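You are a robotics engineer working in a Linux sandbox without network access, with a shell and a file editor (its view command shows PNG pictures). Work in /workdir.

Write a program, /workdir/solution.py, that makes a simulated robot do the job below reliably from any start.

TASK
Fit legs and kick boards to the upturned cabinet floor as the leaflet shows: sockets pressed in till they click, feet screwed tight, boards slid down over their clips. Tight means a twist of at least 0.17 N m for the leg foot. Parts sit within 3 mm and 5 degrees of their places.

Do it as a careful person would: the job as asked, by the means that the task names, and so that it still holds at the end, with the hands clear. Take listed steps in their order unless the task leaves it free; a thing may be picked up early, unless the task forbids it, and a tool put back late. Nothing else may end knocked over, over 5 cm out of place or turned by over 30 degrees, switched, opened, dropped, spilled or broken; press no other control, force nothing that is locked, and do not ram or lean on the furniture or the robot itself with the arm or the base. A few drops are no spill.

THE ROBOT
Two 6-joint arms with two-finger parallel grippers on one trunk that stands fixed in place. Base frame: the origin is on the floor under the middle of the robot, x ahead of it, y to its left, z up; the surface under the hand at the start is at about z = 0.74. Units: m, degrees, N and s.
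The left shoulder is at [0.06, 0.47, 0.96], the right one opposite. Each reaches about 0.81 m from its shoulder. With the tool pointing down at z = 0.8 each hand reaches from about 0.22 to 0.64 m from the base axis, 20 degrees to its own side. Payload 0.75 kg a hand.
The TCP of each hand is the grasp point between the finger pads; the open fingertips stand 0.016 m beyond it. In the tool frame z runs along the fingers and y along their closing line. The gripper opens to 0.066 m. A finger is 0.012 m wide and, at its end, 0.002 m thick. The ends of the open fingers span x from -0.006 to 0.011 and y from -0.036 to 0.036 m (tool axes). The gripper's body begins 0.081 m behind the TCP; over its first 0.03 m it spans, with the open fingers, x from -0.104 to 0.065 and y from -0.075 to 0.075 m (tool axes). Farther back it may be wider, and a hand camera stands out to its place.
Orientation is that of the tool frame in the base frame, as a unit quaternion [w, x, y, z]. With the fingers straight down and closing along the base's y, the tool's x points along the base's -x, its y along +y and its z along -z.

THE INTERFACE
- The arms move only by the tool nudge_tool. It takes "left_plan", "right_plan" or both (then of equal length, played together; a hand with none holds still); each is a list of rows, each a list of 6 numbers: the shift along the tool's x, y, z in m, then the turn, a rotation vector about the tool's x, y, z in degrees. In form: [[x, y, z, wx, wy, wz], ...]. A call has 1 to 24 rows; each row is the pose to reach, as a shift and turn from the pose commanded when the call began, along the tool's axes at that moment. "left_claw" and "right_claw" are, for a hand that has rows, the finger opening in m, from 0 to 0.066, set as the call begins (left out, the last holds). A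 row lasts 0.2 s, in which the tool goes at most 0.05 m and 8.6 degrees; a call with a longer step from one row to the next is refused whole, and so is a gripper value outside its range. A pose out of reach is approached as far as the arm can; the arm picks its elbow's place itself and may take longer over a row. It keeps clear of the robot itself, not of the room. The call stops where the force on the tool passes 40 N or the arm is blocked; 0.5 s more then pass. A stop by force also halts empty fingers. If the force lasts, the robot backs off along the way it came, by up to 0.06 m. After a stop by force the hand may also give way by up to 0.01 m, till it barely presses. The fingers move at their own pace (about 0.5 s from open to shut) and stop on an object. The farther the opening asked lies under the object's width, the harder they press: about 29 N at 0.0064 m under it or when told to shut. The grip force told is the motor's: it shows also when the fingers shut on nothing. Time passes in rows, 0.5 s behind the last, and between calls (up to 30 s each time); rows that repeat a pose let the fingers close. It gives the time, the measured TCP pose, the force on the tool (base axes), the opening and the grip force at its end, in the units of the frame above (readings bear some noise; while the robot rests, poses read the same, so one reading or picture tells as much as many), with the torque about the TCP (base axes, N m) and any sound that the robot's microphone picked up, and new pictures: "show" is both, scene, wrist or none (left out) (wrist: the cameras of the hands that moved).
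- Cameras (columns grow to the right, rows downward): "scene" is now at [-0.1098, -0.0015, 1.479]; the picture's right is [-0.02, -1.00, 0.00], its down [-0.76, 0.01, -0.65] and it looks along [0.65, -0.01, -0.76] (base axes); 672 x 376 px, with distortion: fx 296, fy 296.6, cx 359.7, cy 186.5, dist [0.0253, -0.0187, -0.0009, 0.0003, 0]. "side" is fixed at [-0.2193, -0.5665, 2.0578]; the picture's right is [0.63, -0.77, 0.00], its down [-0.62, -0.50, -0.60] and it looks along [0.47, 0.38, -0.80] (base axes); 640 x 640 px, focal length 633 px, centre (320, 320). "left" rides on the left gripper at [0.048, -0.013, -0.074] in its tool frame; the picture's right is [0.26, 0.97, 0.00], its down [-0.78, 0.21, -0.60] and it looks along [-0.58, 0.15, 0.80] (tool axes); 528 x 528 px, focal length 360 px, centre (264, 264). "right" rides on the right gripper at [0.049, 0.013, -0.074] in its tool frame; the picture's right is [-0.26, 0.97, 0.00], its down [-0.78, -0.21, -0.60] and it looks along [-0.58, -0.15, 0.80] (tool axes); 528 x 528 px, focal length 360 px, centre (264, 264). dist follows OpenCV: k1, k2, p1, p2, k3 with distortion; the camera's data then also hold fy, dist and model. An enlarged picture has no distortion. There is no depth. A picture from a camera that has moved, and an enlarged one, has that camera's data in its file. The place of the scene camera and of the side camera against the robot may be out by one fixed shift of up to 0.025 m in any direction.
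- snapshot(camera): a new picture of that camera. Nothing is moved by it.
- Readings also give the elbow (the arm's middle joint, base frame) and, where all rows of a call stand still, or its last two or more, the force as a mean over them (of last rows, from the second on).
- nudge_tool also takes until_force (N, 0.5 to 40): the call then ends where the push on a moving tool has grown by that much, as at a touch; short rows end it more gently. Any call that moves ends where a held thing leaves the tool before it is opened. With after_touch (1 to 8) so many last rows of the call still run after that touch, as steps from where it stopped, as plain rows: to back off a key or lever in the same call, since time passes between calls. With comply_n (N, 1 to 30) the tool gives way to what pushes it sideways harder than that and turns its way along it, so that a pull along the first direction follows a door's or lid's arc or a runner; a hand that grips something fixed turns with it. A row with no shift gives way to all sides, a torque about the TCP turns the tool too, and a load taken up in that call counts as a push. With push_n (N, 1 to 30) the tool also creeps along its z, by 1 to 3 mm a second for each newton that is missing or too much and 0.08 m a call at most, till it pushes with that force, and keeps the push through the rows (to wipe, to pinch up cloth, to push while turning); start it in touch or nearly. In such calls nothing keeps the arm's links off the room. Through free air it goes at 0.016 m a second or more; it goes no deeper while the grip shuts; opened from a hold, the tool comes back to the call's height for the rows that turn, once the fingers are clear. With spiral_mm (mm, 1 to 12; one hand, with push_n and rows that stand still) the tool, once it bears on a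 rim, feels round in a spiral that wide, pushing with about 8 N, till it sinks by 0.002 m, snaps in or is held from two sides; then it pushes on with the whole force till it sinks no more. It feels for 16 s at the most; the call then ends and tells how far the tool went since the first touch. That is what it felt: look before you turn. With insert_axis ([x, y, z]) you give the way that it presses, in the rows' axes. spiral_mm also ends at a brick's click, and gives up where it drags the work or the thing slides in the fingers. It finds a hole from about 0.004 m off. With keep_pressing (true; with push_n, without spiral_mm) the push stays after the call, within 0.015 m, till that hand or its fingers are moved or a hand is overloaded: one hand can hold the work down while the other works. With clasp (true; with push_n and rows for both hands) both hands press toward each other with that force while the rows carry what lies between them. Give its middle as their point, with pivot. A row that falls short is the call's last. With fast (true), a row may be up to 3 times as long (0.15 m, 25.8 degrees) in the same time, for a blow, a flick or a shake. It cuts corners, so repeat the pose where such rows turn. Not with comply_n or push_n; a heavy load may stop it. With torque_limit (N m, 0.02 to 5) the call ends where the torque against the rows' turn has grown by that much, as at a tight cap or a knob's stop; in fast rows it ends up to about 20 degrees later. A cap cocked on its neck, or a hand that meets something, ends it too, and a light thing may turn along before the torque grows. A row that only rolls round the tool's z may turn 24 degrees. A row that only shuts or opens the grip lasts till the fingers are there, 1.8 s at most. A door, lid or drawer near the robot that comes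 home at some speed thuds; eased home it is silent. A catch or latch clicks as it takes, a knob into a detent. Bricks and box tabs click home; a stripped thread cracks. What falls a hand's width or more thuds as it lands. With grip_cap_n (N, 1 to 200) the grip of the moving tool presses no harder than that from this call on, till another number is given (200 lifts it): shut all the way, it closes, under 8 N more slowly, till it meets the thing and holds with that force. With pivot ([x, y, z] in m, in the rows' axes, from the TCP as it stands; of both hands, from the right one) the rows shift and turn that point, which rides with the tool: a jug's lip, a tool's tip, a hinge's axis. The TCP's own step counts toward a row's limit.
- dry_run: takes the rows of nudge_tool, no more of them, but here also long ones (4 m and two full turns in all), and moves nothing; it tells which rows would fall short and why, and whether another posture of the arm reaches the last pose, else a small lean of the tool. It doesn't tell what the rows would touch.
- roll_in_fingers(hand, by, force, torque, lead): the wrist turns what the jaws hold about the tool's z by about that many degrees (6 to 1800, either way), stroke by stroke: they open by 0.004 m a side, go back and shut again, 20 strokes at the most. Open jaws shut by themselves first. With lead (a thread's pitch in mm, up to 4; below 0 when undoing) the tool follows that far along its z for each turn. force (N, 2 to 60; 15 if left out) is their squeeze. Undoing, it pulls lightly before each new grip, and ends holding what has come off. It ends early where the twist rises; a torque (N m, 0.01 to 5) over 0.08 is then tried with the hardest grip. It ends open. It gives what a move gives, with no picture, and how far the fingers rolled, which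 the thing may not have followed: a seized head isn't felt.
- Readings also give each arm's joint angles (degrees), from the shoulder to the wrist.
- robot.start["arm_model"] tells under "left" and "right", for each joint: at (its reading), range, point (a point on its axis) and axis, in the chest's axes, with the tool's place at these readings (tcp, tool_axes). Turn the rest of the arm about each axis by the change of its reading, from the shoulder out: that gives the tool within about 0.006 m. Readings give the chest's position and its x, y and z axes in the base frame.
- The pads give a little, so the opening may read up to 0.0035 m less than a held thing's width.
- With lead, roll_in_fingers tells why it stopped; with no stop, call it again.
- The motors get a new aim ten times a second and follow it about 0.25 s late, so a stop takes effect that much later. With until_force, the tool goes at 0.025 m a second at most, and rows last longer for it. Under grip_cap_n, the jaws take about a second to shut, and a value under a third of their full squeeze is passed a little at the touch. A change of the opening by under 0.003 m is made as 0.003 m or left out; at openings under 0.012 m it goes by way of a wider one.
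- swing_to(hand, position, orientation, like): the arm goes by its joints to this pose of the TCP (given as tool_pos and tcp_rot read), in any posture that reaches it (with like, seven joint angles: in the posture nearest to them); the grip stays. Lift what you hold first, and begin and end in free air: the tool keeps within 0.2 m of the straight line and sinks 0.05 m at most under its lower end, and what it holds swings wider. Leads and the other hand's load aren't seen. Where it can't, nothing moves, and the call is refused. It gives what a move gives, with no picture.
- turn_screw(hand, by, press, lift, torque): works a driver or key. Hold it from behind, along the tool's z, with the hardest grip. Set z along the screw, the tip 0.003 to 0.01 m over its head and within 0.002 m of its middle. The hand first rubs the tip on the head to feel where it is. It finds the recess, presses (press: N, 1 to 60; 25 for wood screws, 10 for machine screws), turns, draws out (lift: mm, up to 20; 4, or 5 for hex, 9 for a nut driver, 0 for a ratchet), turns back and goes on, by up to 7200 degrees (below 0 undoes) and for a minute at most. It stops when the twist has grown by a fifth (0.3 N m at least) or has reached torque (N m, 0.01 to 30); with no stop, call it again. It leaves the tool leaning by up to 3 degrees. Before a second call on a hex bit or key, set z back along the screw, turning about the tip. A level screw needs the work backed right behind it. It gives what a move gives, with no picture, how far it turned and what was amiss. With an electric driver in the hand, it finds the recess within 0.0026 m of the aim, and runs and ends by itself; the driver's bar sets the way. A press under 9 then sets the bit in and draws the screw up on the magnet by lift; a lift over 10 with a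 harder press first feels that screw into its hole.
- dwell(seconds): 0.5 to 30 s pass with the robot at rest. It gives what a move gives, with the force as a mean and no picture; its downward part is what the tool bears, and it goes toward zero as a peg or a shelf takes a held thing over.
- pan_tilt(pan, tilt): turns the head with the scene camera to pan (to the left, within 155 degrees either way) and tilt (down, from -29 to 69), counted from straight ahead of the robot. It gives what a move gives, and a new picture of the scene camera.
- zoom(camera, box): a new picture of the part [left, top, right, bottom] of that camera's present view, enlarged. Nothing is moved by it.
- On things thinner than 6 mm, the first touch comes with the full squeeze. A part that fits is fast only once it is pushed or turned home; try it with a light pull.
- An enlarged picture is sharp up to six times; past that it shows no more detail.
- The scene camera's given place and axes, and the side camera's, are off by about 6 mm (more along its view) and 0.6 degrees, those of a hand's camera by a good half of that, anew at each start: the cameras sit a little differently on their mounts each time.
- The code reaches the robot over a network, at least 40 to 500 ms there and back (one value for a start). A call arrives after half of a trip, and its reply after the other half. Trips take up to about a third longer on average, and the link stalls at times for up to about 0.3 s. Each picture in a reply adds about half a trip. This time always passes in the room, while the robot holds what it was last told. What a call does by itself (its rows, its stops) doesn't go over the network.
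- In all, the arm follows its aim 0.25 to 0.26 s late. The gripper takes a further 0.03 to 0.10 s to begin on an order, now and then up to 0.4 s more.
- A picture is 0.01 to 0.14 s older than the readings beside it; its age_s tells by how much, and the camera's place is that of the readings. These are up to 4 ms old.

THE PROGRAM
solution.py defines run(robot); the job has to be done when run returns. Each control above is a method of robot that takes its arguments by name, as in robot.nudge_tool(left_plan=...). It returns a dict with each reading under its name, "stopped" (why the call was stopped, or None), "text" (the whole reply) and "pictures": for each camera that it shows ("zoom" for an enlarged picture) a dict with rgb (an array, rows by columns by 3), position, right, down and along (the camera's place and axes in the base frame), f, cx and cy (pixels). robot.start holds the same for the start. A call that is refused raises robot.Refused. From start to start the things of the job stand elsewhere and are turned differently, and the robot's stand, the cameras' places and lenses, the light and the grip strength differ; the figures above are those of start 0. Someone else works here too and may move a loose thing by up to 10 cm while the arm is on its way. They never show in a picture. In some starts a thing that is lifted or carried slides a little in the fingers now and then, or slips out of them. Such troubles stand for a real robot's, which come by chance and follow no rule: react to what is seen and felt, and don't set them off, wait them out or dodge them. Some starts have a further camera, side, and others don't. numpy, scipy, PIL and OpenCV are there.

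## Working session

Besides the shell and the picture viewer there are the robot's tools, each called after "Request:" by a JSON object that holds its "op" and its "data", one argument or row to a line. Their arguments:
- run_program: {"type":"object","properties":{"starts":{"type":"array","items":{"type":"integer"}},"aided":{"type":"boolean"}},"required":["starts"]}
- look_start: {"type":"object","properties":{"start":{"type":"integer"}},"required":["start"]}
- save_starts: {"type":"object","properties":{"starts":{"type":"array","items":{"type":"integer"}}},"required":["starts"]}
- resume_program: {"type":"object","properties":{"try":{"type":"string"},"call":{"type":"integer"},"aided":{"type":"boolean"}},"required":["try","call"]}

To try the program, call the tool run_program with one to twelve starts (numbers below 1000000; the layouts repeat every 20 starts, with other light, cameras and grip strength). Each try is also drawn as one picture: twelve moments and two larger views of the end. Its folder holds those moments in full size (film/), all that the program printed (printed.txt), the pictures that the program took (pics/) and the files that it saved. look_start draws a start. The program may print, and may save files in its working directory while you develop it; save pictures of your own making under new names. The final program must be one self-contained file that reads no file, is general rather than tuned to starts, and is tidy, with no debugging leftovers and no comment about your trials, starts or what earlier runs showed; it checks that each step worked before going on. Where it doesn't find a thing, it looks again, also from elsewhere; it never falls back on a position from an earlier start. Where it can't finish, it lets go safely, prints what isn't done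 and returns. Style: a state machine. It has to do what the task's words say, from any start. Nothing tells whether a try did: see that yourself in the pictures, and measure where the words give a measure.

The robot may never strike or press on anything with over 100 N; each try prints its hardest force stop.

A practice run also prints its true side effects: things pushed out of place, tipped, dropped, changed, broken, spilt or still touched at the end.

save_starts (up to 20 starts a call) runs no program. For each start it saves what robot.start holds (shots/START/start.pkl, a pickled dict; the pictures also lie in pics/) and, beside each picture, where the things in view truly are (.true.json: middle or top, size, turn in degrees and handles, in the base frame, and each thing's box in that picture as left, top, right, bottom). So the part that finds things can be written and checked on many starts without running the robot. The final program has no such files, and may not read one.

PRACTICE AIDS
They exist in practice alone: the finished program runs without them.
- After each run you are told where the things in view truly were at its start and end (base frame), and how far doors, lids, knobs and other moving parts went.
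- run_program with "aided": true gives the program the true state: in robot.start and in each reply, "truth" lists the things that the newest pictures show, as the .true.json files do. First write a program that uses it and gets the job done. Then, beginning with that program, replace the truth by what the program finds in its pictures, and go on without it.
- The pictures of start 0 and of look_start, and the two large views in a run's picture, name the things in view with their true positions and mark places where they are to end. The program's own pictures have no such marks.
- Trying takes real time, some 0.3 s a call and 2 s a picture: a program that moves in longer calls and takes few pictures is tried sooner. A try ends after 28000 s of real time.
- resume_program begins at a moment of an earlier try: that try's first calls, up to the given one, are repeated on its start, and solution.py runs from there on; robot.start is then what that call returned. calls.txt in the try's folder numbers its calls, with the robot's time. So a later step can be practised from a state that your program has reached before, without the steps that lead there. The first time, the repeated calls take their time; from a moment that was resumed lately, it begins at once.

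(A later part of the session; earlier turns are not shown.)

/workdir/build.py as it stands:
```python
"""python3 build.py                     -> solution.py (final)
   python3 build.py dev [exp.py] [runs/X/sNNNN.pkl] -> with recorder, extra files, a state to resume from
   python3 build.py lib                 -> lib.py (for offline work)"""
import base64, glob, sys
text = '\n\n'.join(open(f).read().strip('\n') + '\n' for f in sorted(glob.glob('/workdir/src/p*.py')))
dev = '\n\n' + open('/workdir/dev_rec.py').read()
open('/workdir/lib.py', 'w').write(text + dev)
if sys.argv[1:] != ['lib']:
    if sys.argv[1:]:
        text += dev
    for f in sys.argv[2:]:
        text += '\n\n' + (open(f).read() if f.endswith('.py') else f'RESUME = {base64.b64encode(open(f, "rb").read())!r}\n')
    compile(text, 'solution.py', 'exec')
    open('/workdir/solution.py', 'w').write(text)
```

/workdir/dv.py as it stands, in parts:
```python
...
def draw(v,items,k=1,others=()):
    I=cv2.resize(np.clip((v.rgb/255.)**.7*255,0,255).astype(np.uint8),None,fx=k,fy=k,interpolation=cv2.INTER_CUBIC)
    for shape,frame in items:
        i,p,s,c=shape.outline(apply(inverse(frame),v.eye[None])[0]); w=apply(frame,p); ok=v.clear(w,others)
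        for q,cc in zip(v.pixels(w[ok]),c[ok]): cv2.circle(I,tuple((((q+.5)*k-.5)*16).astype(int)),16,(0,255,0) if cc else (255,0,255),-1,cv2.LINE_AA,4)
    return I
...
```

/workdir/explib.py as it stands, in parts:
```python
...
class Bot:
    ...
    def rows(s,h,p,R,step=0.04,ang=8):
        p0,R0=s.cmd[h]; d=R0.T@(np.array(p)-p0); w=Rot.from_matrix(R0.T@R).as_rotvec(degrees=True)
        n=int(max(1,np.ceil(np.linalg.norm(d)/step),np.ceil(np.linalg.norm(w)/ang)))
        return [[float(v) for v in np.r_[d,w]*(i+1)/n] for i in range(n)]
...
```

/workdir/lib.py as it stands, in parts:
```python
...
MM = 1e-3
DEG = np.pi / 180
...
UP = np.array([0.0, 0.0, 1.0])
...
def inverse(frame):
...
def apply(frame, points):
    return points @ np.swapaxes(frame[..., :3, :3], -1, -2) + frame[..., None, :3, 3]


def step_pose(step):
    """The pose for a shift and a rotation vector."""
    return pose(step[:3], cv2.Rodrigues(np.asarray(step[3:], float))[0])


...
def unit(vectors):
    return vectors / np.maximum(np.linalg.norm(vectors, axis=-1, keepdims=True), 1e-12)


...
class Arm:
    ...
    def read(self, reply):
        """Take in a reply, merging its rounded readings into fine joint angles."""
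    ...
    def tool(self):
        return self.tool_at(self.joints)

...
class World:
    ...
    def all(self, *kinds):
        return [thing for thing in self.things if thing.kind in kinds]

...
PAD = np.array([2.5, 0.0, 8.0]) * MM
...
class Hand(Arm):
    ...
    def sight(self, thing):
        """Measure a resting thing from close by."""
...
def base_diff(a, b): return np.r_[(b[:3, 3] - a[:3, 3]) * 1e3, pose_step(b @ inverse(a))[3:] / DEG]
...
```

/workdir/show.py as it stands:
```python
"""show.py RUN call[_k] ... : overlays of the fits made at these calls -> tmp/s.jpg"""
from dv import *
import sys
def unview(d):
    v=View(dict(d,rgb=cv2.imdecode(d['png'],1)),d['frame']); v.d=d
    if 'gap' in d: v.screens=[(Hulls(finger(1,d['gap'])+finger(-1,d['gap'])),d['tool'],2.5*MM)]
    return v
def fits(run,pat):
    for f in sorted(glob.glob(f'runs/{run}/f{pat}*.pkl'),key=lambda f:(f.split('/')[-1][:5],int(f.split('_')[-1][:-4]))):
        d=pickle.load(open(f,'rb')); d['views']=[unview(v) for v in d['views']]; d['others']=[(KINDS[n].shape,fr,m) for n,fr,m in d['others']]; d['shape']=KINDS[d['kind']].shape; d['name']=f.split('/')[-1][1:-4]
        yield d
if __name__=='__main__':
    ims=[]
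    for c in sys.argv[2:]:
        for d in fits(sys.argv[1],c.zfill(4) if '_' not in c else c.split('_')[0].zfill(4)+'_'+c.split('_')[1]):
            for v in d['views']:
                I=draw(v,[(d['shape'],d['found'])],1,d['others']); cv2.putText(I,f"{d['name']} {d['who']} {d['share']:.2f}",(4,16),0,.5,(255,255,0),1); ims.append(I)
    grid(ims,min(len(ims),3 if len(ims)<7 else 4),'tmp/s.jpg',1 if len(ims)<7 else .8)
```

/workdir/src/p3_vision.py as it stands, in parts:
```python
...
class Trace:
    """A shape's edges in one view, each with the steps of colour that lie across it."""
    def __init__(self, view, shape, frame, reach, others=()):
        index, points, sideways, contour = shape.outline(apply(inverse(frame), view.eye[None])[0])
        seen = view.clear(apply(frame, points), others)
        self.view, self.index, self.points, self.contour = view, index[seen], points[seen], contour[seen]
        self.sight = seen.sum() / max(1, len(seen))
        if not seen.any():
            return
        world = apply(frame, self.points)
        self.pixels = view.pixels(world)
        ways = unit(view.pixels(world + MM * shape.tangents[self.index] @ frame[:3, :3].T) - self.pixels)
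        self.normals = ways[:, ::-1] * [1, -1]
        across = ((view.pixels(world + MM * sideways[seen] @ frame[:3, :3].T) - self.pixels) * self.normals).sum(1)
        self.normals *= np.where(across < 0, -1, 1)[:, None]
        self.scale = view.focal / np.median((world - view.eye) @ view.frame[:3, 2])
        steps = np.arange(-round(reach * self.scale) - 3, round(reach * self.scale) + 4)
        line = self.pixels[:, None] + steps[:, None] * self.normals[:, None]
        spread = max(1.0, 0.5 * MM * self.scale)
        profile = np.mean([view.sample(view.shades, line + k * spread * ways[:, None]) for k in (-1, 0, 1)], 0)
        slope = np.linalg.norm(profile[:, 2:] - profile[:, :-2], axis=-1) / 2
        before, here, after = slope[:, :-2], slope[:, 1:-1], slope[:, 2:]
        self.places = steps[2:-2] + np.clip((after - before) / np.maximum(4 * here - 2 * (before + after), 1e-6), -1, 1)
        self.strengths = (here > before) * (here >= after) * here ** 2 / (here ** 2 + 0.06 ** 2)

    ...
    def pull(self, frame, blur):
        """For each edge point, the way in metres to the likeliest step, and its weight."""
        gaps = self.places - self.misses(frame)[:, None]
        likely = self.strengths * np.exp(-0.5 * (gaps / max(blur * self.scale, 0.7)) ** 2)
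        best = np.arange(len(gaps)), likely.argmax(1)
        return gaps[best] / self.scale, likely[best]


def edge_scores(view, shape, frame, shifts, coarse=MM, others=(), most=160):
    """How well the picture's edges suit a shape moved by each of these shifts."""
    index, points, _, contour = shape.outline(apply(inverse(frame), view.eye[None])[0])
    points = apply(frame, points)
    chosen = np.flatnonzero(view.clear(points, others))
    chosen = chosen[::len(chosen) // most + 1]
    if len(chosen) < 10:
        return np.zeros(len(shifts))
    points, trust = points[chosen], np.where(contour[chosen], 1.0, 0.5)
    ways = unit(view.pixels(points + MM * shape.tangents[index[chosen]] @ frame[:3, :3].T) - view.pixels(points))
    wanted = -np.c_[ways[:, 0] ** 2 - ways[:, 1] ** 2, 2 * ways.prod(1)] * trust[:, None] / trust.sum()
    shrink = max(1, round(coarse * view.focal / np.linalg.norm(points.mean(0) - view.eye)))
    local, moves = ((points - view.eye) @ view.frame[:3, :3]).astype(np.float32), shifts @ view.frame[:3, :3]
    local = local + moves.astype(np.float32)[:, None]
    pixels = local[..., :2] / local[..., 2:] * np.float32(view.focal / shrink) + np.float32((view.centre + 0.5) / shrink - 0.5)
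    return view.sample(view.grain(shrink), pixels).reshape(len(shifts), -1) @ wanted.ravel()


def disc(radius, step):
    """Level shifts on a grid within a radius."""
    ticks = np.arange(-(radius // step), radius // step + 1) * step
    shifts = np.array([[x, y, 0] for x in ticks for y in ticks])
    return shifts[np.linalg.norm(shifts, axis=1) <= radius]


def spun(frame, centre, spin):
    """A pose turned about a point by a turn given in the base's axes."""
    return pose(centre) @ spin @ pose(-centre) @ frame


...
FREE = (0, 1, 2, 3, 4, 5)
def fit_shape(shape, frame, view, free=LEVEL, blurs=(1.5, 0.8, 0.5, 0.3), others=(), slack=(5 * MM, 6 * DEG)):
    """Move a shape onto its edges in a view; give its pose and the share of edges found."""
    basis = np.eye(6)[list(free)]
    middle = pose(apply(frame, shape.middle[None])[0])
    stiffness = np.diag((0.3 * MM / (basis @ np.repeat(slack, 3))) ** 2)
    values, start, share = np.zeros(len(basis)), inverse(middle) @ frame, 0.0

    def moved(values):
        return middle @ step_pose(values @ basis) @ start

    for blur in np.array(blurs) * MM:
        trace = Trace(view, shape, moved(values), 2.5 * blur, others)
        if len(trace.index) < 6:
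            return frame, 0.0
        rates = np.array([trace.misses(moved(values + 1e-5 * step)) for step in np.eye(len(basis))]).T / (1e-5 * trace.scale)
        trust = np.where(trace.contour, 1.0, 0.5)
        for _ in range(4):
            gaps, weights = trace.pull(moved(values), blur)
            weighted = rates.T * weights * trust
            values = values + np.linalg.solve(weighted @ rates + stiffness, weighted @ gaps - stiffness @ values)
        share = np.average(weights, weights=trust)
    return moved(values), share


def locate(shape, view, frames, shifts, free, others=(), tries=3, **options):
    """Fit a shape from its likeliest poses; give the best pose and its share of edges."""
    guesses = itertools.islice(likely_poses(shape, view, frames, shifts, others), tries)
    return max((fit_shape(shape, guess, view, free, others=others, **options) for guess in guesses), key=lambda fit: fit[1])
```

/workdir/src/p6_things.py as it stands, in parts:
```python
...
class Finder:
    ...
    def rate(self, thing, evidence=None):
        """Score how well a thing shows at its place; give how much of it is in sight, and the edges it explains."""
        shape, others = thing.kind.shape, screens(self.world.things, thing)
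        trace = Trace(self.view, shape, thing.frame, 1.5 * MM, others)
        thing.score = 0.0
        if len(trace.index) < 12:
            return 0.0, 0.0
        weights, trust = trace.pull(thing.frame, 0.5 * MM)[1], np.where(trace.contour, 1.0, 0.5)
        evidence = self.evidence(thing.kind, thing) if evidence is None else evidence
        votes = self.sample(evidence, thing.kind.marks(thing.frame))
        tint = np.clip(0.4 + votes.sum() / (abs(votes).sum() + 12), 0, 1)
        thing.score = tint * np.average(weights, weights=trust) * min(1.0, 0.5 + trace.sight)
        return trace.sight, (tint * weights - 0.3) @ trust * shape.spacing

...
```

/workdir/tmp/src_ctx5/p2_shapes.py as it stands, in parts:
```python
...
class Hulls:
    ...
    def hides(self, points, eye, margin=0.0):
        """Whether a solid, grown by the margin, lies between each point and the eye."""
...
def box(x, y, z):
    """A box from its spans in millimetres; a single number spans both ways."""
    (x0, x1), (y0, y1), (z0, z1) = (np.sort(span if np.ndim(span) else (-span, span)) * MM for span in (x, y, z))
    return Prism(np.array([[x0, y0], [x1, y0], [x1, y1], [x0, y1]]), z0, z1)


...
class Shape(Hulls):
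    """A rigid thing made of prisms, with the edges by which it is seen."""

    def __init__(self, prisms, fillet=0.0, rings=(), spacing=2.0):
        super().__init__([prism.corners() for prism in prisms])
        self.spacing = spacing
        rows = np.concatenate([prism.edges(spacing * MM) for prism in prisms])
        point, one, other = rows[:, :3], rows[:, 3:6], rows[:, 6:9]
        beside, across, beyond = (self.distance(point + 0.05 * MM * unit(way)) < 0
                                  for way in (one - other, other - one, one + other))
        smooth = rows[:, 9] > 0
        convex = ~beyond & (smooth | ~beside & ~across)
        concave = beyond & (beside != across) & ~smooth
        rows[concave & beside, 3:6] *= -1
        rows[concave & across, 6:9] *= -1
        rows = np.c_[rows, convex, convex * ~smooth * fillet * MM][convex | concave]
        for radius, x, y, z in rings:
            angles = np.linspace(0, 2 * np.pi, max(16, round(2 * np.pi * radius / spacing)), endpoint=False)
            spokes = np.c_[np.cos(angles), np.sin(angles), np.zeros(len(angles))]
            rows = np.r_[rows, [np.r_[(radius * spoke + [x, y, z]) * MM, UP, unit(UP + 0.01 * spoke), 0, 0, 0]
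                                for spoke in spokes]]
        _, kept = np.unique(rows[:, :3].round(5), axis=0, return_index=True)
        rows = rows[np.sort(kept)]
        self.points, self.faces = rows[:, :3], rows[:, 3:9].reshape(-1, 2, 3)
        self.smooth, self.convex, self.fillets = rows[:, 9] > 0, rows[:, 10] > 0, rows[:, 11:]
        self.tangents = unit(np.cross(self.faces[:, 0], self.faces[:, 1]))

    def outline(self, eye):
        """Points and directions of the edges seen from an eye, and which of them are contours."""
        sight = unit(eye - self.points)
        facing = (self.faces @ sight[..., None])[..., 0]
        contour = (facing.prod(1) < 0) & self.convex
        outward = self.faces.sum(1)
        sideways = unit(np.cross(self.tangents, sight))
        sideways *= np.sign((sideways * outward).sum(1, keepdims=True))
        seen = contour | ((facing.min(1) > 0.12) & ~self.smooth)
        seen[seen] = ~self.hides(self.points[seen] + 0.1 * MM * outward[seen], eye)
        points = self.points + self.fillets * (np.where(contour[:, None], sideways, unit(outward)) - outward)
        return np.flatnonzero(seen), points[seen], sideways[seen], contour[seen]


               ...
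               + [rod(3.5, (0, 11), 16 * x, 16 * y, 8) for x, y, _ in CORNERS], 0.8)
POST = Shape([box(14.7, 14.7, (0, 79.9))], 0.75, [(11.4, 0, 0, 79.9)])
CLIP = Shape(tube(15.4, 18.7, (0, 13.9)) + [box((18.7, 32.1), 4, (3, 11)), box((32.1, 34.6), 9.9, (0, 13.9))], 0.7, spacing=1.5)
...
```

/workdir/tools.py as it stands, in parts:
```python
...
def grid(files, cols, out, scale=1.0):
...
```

```bash
cd /workdir; sed -i "s#runs/{run}/f{pat}\*.pkl#runs/{run}/f{pat or 0}*.pkl#" show.py; sed -i "s#f{pat or 0}\*.pkl#f{pat or \"[0-9]\"}*.pkl#" show.py; grep -n glob show.py; python3 - <<'E'
p='/workdir/src/p2_shapes.py'; s=open(p).read()
s=s.replace('''    """A rigid thing made of prisms, with the edges by which it is seen."""

    def __init__(self, prisms, fillet=0.0, rings=(), spacing=2.0):''','''    """A rigid thing made of prisms, with the edges by which it is seen; a ring below its top is a bore's bottom."""

    def __init__(self, prisms, fillet=0.0, rings=(), spacing=2.0):''')
s=s.replace('''        rows = np.c_[rows, convex, convex * ~smooth * fillet * MM][convex | concave]''','''        rows = np.c_[rows, convex, convex * ~smooth * fillet * MM, np.zeros(len(rows))][convex | concave]''')
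s=s.replace('''            rows = np.r_[rows, [np.r_[(radius * spoke + [x, y, z]) * MM, UP, unit(UP + 0.01 * spoke), 0, 0, 0]
                                for spoke in spokes]]''','''            rows = np.r_[rows, [np.r_[(radius * spoke + [x, y, z]) * MM, UP, unit(UP + 0.01 * spoke), 0, 0, 0, self.high[2] - z * MM]
                                for spoke in spokes]]''')
s=s.replace('''rows[:, 10] > 0, rows[:, 11:]''','''rows[:, 10] > 0, rows[:, 11:12]
        self.depths = rows[:, 12]''')
s=s.replace('''        seen[seen] = ~self.hides(self.points[seen] + 0.1 * MM * outward[seen], eye)''','''        mouths = self.points + sight * self.depths[:, None] / np.maximum(sight[:, 2:], 1e-3)
        seen &= (self.depths < MM) | ((mouths[:, :2] ** 2).sum(1) < 0.9 * (self.points[:, :2] ** 2).sum(1))
        seen[seen] = ~self.hides(mouths[seen] + 0.1 * MM * outward[seen], eye)''')
open(p,'w').write(s)
E
python3 build.py lib; cat > bore.py <<'E'
from show import *
D=[d for run in ('021_start9','021_start4','021_start0','026_start3','026_start2','026_start0','025_start0','025_start2') for d in fits(run,'') if d['kind']=='post' and d['who']=='measure_load' and d['share']>.7]
for d in D:
    v=d['views'][0]; f,sh=fit_shape(POST,d['found'],v,FREE,(1,.5,.3,.2)); out=[]
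    for z in np.arange(46,60,1.):
        S=Shape([box(14.7,14.7,(0,79.9))],.75,[(11.4,0,0,z)]); t=Trace(v,S,f,1*MM); m=S.depths[t.index]>MM
        out.append(t.pull(f,.25*MM)[1][m].mean() if m.sum()>4 else np.nan)
    if not np.isnan(out).all(): print(d['name'],f'{sh:.2f}',np.array(out))
E
python3 bore.py
```

```text
9:    for f in sorted(glob.glob(f'runs/{run}/f{pat or "[0-9]"}*.pkl'),key=lambda f:(f.split('/')[-1][:5],int(f.split('_')[-1][:-4]))):
0292_46 0.79 [ nan  nan  nan 0.29 0.54 0.33 0.08 0.09 0.09 0.13 0.41 0.26 0.23 0.22]
0295_47 0.80 [ nan  nan 0.75 0.45 0.61 0.43 0.03 0.07 0.07 0.07 0.32 0.22 0.23 0.11]
0233_38 0.78 [ nan  nan  nan  nan  nan  nan 0.04 0.09 0.06 0.09 0.1  0.07 0.12 0.21]
0235_39 0.81 [ nan  nan  nan  nan  nan  nan 0.03 0.03 0.07 0.07 0.05 0.03 0.1  0.34]
0283_50 0.77 [0.13 0.11 0.08 0.1  0.06 0.26 0.15 0.07 0.08 0.09 0.1  0.37 0.26 0.23]
0285_51 0.82 [0.13 0.1  0.1  0.08 0.1  0.09 0.13 0.08 0.09 0.16 0.1  0.34 0.22 0.26]
0120_12 0.83 [0.39 0.4  0.63 0.41 0.69 0.43 0.26 0.24 0.22 0.24 0.25 0.24 0.22 0.23]
0104_9 0.75 [0.36 0.58 0.48 0.65 0.71 0.47 0.09 0.05 0.07 0.08 0.11 0.08 0.08 0.08]
```

```bash
cd /workdir; sed -i 's/for z in np.arange(46,60,1.):/for z in np.arange(48.6,51.7,.3):/' bore.py; python3 bore.py; sed -i 's/POST = Shape(\[box(14.7, 14.7, (0, 79.9))\], 0.75, \[(11.4, 0, 0, 79.9)\])/POST = Shape([box(14.7, 14.7, (0, 79.9))], 0.75, [(11.4, 0, 0, 79.9), (11.4, 0, 0, 50.1)])/' src/p2_shapes.py; python3 build.py lib; python3 ih.py 026_start3 026_start2 026_start0 025_start0
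```

```text
0292_46 0.79 [0.46 0.34 0.2  0.28 0.43 0.58 0.64 0.51 0.33 0.19 0.1 ]
0295_47 0.80 [0.5  0.45 0.51 0.59 0.61 0.62 0.54 0.52 0.43 0.28 0.14]
0283_50 0.77 [0.08 0.09 0.09 0.09 0.08 0.06 0.1  0.18 0.26 0.3  0.26]
0285_51 0.82 [0.11 0.09 0.06 0.09 0.1  0.1  0.07 0.07 0.09 0.11 0.12]
0120_12 0.83 [0.62 0.44 0.39 0.53 0.63 0.7  0.65 0.54 0.43 0.31 0.26]
0104_9 0.75 [0.56 0.63 0.67 0.65 0.65 0.71 0.7  0.58 0.47 0.3  0.16]
026_start3 0125_14 post 0.54 [[7.78, 5.94, 0.81], [7.78, 5.95, 0.81], [9.09, 5.64, 0.66]] 0.2s
026_start3 0138_16 post 0.47 [[4.89, 2.66, 0.63], [5.09, 2.78, 0.63], [13.1, 8.96, 0.68]] 0.1s
026_start3 0155_18 post 0.46 [[6.15, 2.88, 0.66], [6.03, 2.79, 0.66], [5.97, 2.74, 0.66]] 0.1s
026_start3 0170_20 post 0.47 [[5.12, 1.97, 0.63], [12.13, 7.6, 0.67], [14.73, 10.47, 0.67]] 0.1s
026_start3 0194_25 foot 0.64 [[0.59, 0.91, 0.68], [0.58, 0.89, 0.69], [0.84, 1.23, 0.7]] 0.1s
026_start3 10
026_start2 0097_8 post 0.90 [[0.4, 1.6, 0.89], [0.03, 0.13, 0.9], [0.06, 0.31, 0.9]] 0.1s
026_start2 0126_16 foot 0.53 [[0.97, 0.28, 0.53], [0.05, 0.04, 0.53], [1.0, 0.3, 0.53]] 0.3s
026_start2 6
026_start0 6
025_start0 0072_3 socket 0.66 [[0.56, 1.07, 0.74], [0.56, 1.07, 0.74], [0.56, 1.07, 0.74]] 0.1s
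025_start0 0099_8 post 0.72 [[1.13, 0.51, 0.74], [1.13, 0.51, 0.74], [1.12, 0.53, 0.74]] 0.1s
025_start0 0102_9 post 0.76 [[1.06, 0.71, 0.73], [1.06, 0.7, 0.73], [1.07, 0.7, 0.73]] 0.1s
025_start0 0124_15 foot 0.57 [[0.76, 1.02, 0.58], [0.8, 1.04, 0.58], [0.65, 0.88, 0.58]] 0.1s
025_start0 6
```

```bash
cd /workdir; cat > ih2.py <<'E'
from show import *
ims=[]
d0=[d for d in fits('026_start3','0125') if d['who']=='measure_load'][-1]; v=d0['views'][0]; tool=v.d['tool']
shifts=disc(13*MM,1.2*MM)[:,[0,2,1]]@tool[:3,:3].T
f,sh=locate(POST,v,[d0['found']],shifts,FREE); hold=inverse(tool)@f
d1=[d for d in fits('026_start3','0120')][-1]; print(base_diff(inverse(d1['views'][0].d['tool'])@d1['found'],hold))
ims.append(draw(v,[(POST,f)],1))
for c in ('0138','0155','0170'):
    d=[d for d in fits('026_start3',c) if d['who']=='measure_load'][-1]; v=d['views'][0]; tool=v.d['tool']
    shifts=disc(13*MM,1.2*MM)[:,[0,2,1]]@tool[:3,:3].T
    f,sh=locate(POST,v,[tool@hold],shifts,FREE); print(c,sh,base_diff(hold,inverse(tool)@f)); ims.append(draw(v,[(POST,f)],1))
grid(ims,4,'tmp/s.jpg',.9)
E
python3 ih2.py
```

```text
[ 7.52 -0.22 10.66  0.5  10.95 -0.42]
0138 0.6753218188296563 [ 1.72  0.08  7.51  0.07  2.39 -0.27]
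0155 0.6838027699875631 [ 2.66 -0.09  8.24  0.19  3.18 -0.2 ]
0170 0.6728473373503069 [ 2.29 -0.08  8.34  0.1   2.86 -0.12]
```

View /workdir/tmp/s.jpg

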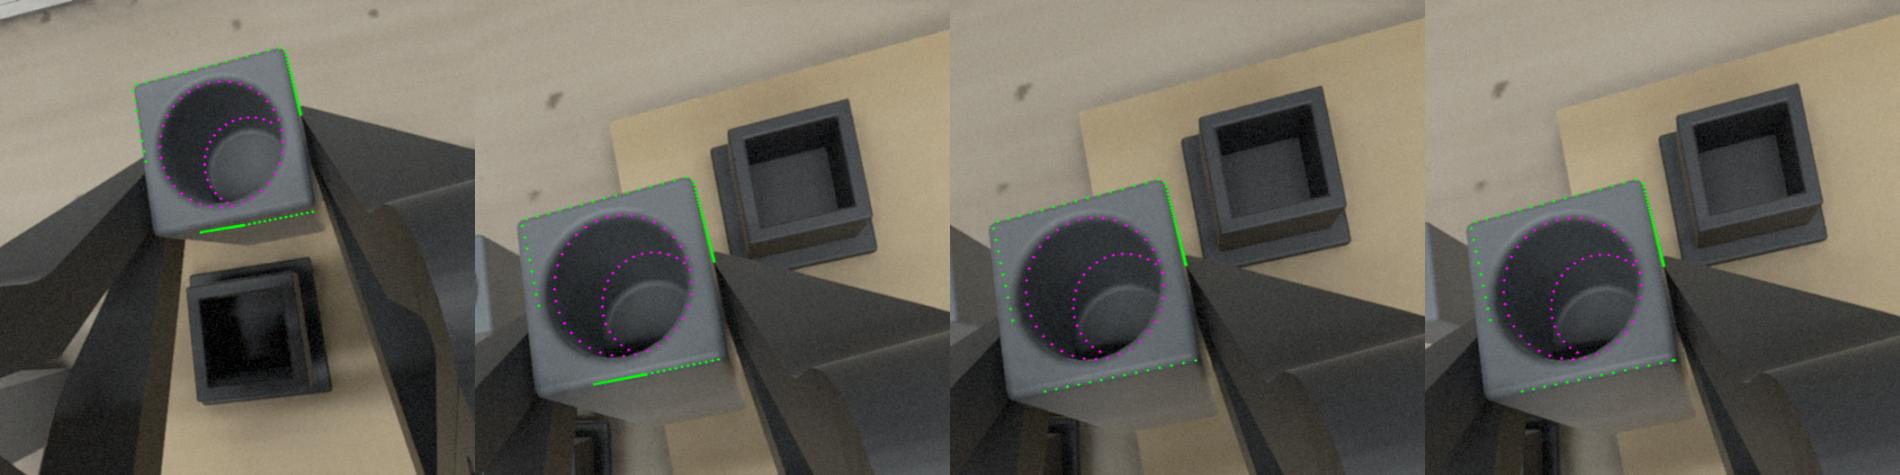

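```bash
cd /workdir; cat > ih2.py <<'E'
from show import *
ims=[]
d1=[d for d in fits('026_start3','0120')][-1]; hold=inverse(d1['views'][0].d['tool'])@d1['found']
for c in ('0125','0138','0155','0170'):
    d=[d for d in fits('026_start3',c) if d['who']=='measure_load'][-1]; v=d['views'][0]; tool=v.d['tool']
    shifts=disc(13*MM,1.2*MM)[:,[0,2,1]]@tool[:3,:3].T; pad=apply(tool,PAD[None])[0]; rows=[]
    for a in range(-12,13,3):
        fr=spun(tool@hold,pad,step_pose(np.r_[0,0,0,tool[:3,1]*a*DEG]))
        f,sh=locate(POST,v,[fr],shifts,FREE,tries=2,blurs=(1.5,1,.5,.3,.2)); rows.append((sh,a,f))
    print(c,[(a,round(s,2),round(base_diff(hold,inverse(tool)@f)[4],1)) for s,a,f in rows])
    sh,a,f=max(rows,key=lambda r:r[0]); print('  ',base_diff(hold,inverse(tool)@f)); ims.append(draw(v,[(POST,f)],1))
grid(ims,4,'tmp/s.jpg',.9)
E
python3 ih2.py | sed 's/np.float64//g'
```

```text
0125 [(-12, (0.36), (-12.8)), (-9, (0.44), (-5.5)), (-6, (0.45), (-5.9)), (-3, (0.43), (-3.2)), (0, (0.81), (5.1)), (3, (0.81), (5.1)), (6, (0.81), (5.1)), (9, (0.5), (11.5)), (12, (0.81), (5.1))]
   [ 2.17  0.24  5.21  0.19  5.11 -0.65]
0138 [(-12, (0.46), (-10.7)), (-9, (0.4), (-5.2)), (-6, (0.49), (0.9)), (-3, (0.68), (1.8)), (0, (0.68), (1.8)), (3, (0.68), (1.8)), (6, (0.67), (1.8)), (9, (0.62), (13.4)), (12, (0.62), (13.6))]
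   [ 0.19  0.32  2.5   0.2   1.8  -0.68]
0155 [(-12, (0.43), (-13.8)), (-9, (0.39), (-5.1)), (-6, (0.66), (1.2)), (-3, (0.66), (1.2)), (0, (0.66), (1.2)), (3, (0.66), (1.2)), (6, (0.66), (1.2)), (9, (0.66), (14.2)), (12, (0.65), (14.3))]
   [10.16 -0.3  19.08  0.73 14.17 -0.63]
0170 [(-12, (0.42), (-11.9)), (-9, (0.44), (-4.2)), (-6, (0.67), (0.9)), (-3, (0.67), (0.9)), (0, (0.67), (0.9)), (3, (0.67), (0.9)), (6, (0.67), (0.9)), (9, (0.63), (13.1)), (12, (0.5), (13.1))]
   [-0.36  0.22  1.82  0.53  0.94 -0.77]
```

View /workdir/tmp/s.jpg

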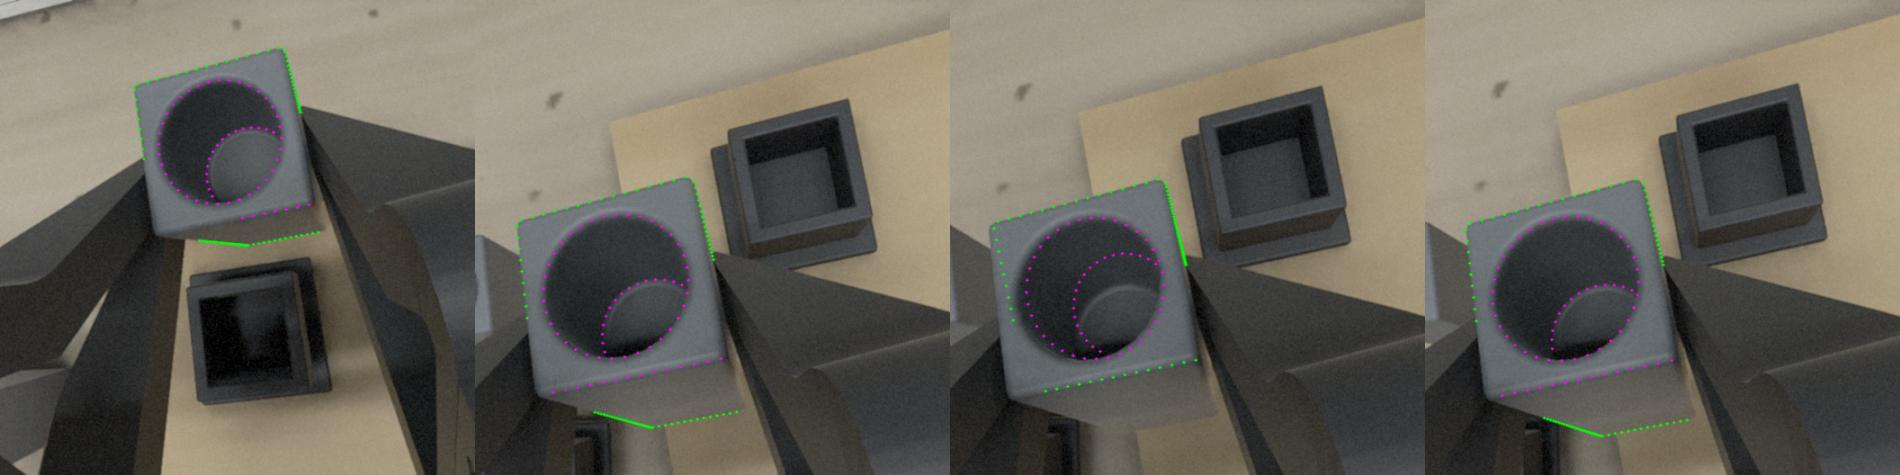

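```bash
cd /workdir; python3 - <<'E'
p='/workdir/src/p2_shapes.py'; s=open(p).read()
s=s.replace('''"""Points and directions of the edges seen from an eye, and which of them are contours."""''','''"""The edge points seen from an eye, with their outward directions and how much each counts."""''')
s=s.replace('''        sideways = unit(np.cross(self.tangents, sight))
        sideways *= np.sign((sideways * outward).sum(1, keepdims=True))
''','''        sideways = np.cross(self.tangents, sight)
        trust = np.minimum(1.5 * np.linalg.norm(sideways, axis=1), 1) * np.where(contour, 1.0, 0.5)
        sideways = unit(sideways) * np.sign((sideways * outward).sum(1, keepdims=True))
''')
s=s.replace("sideways[seen], contour[seen]","sideways[seen], trust[seen]")
open(p,'w').write(s)
p='/workdir/src/p3_vision.py'; s=open(p).read()
s=s.replace("index, points, sideways, contour = shape.outline","index, points, sideways, trust = shape.outline")
s=s.replace("self.view, self.index, self.points, self.contour = view, index[seen], points[seen], contour[seen]","self.view, self.index, self.points, self.trust = view, index[seen], points[seen], trust[seen]")
s=s.replace("index, points, _, contour = shape.outline","index, points, _, trust = shape.outline")
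s=s.replace("points, trust = points[chosen], np.where(contour[chosen], 1.0, 0.5)","points, trust = points[chosen], trust[chosen]")
s=s.replace("        trust = np.where(trace.contour, 1.0, 0.5)\n","").replace("weighted = rates.T * weights * trust","weighted = rates.T * weights * trace.trust").replace("np.average(weights, weights=trust)","np.average(weights, weights=trace.trust)")
open(p,'w').write(s)
p='/workdir/src/p6_things.py'; s=open(p).read()
s=s.replace("weights, trust = trace.pull(thing.frame, 0.5 * MM)[1], np.where(trace.contour, 1.0, 0.5)","weights, trust = trace.pull(thing.frame, 0.5 * MM)[1], trace.trust")
open(p,'w').write(s)
E
sed -i 's/(0,255,0) if cc else/(0,255,0) if cc>.5 else/' dv.py; python3 build.py lib; python3 ih2.py | sed 's/np.float64//g'; time ./par.sh det.py $(seq 0 19)
```

```text
0125 [(-12, (0.38), (-12.8)), (-9, (0.44), (-9.6)), (-6, (0.46), (-5.6)), (-3, (0.53), (-0.1)), (0, (0.52), (-0.2)), (3, (0.78), (5.1)), (6, (0.77), (5.1)), (9, (0.77), (5.1)), (12, (0.77), (5.1))]
   [ 2.18  0.24  5.18  0.2   5.12 -0.65]
0138 [(-12, (0.45), (-10.7)), (-9, (0.47), (-5.1)), (-6, (0.54), (0.2)), (-3, (0.69), (1.8)), (0, (0.69), (1.8)), (3, (0.69), (1.8)), (6, (0.69), (1.8)), (9, (0.44), (11.1)), (12, (0.4), (9.8))]
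   [ 0.19  0.34  2.52  0.2   1.81 -0.69]
0155 [(-12, (0.43), (-13.4)), (-9, (0.51), (-1.4)), (-6, (0.68), (1.2)), (-3, (0.68), (1.2)), (0, (0.68), (1.2)), (3, (0.68), (1.2)), (6, (0.67), (1.2)), (9, (0.43), (10.0)), (12, (0.44), (9.8))]
   [-0.18  0.28  2.04  0.45  1.24 -0.81]
0170 [(-12, (0.45), (-5.2)), (-9, (0.5), (-4.6)), (-6, (0.69), (0.9)), (-3, (0.69), (0.9)), (0, (0.69), (0.9)), (3, (0.69), (0.9)), (6, (0.69), (0.9)), (9, (0.43), (10.0)), (12, (0.37), (10.7))]
   [-0.38  0.22  1.86  0.51  0.93 -0.76]
0 26s sh54 co53 MISSING []
2 19s st56 lo54 sh52!!12mm0d MISSING ['rack']
4 15s st55 po59!!7mm10d co47 MISSING []
6 19s st54 MISSING []
8 18s st36 po78!!7mm6d MISSING []
10 16s st14 sh55 MISSING []
12 22s st47 sh55 co52 MISSING []
14 21s st54 sh63!!4mm90dL lo51 fo63L MISSING ['rack']
16 13s sh54 MISSING []
18 24s st55 sh62!!13mm1d lo65!!14mm1d co63!!14mm0d MISSING []
1 13s st31 sh55 ra57 MISSING []
3 23s st35 sh69!!16mm1d cl72!!11mm1d cl64!!11mm1d co61!!17mm0d MISSING ['rack']
5 24s st54 sh55 co49 MISSING []
7 19s st50 lo57 sh56 ra55 po56!!2mm16d MISSING []
9 20s st57 lo57 co56 MISSING []
11 19s st54 lo57 sh53 ra15 MISSING []
13 23s st49 ra21 fo53 MISSING []
15 24s st50 co59!!1mm87d MISSING []
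17 20s st56 lo57 sh57 ra54 co65!!8mm4d MISSING []
19 21s st54 cl62!!15mm90d co54 MISSING ['rack']
real	3m25.601s
user	6m34.320s
sys	0m1.891s
```

```bash
cd /workdir; python3 -c "
import cv2,numpy as np
ims=[cv2.imread(f'tmp/det{s}.jpg')[40:760,100:2200] for s in (3,14)]
cv2.imwrite('tmp/s.jpg',cv2.resize(np.vstack(ims),None,fx=.85,fy=.85,interpolation=cv2.INTER_AREA))"
```

```text
(no output)
```

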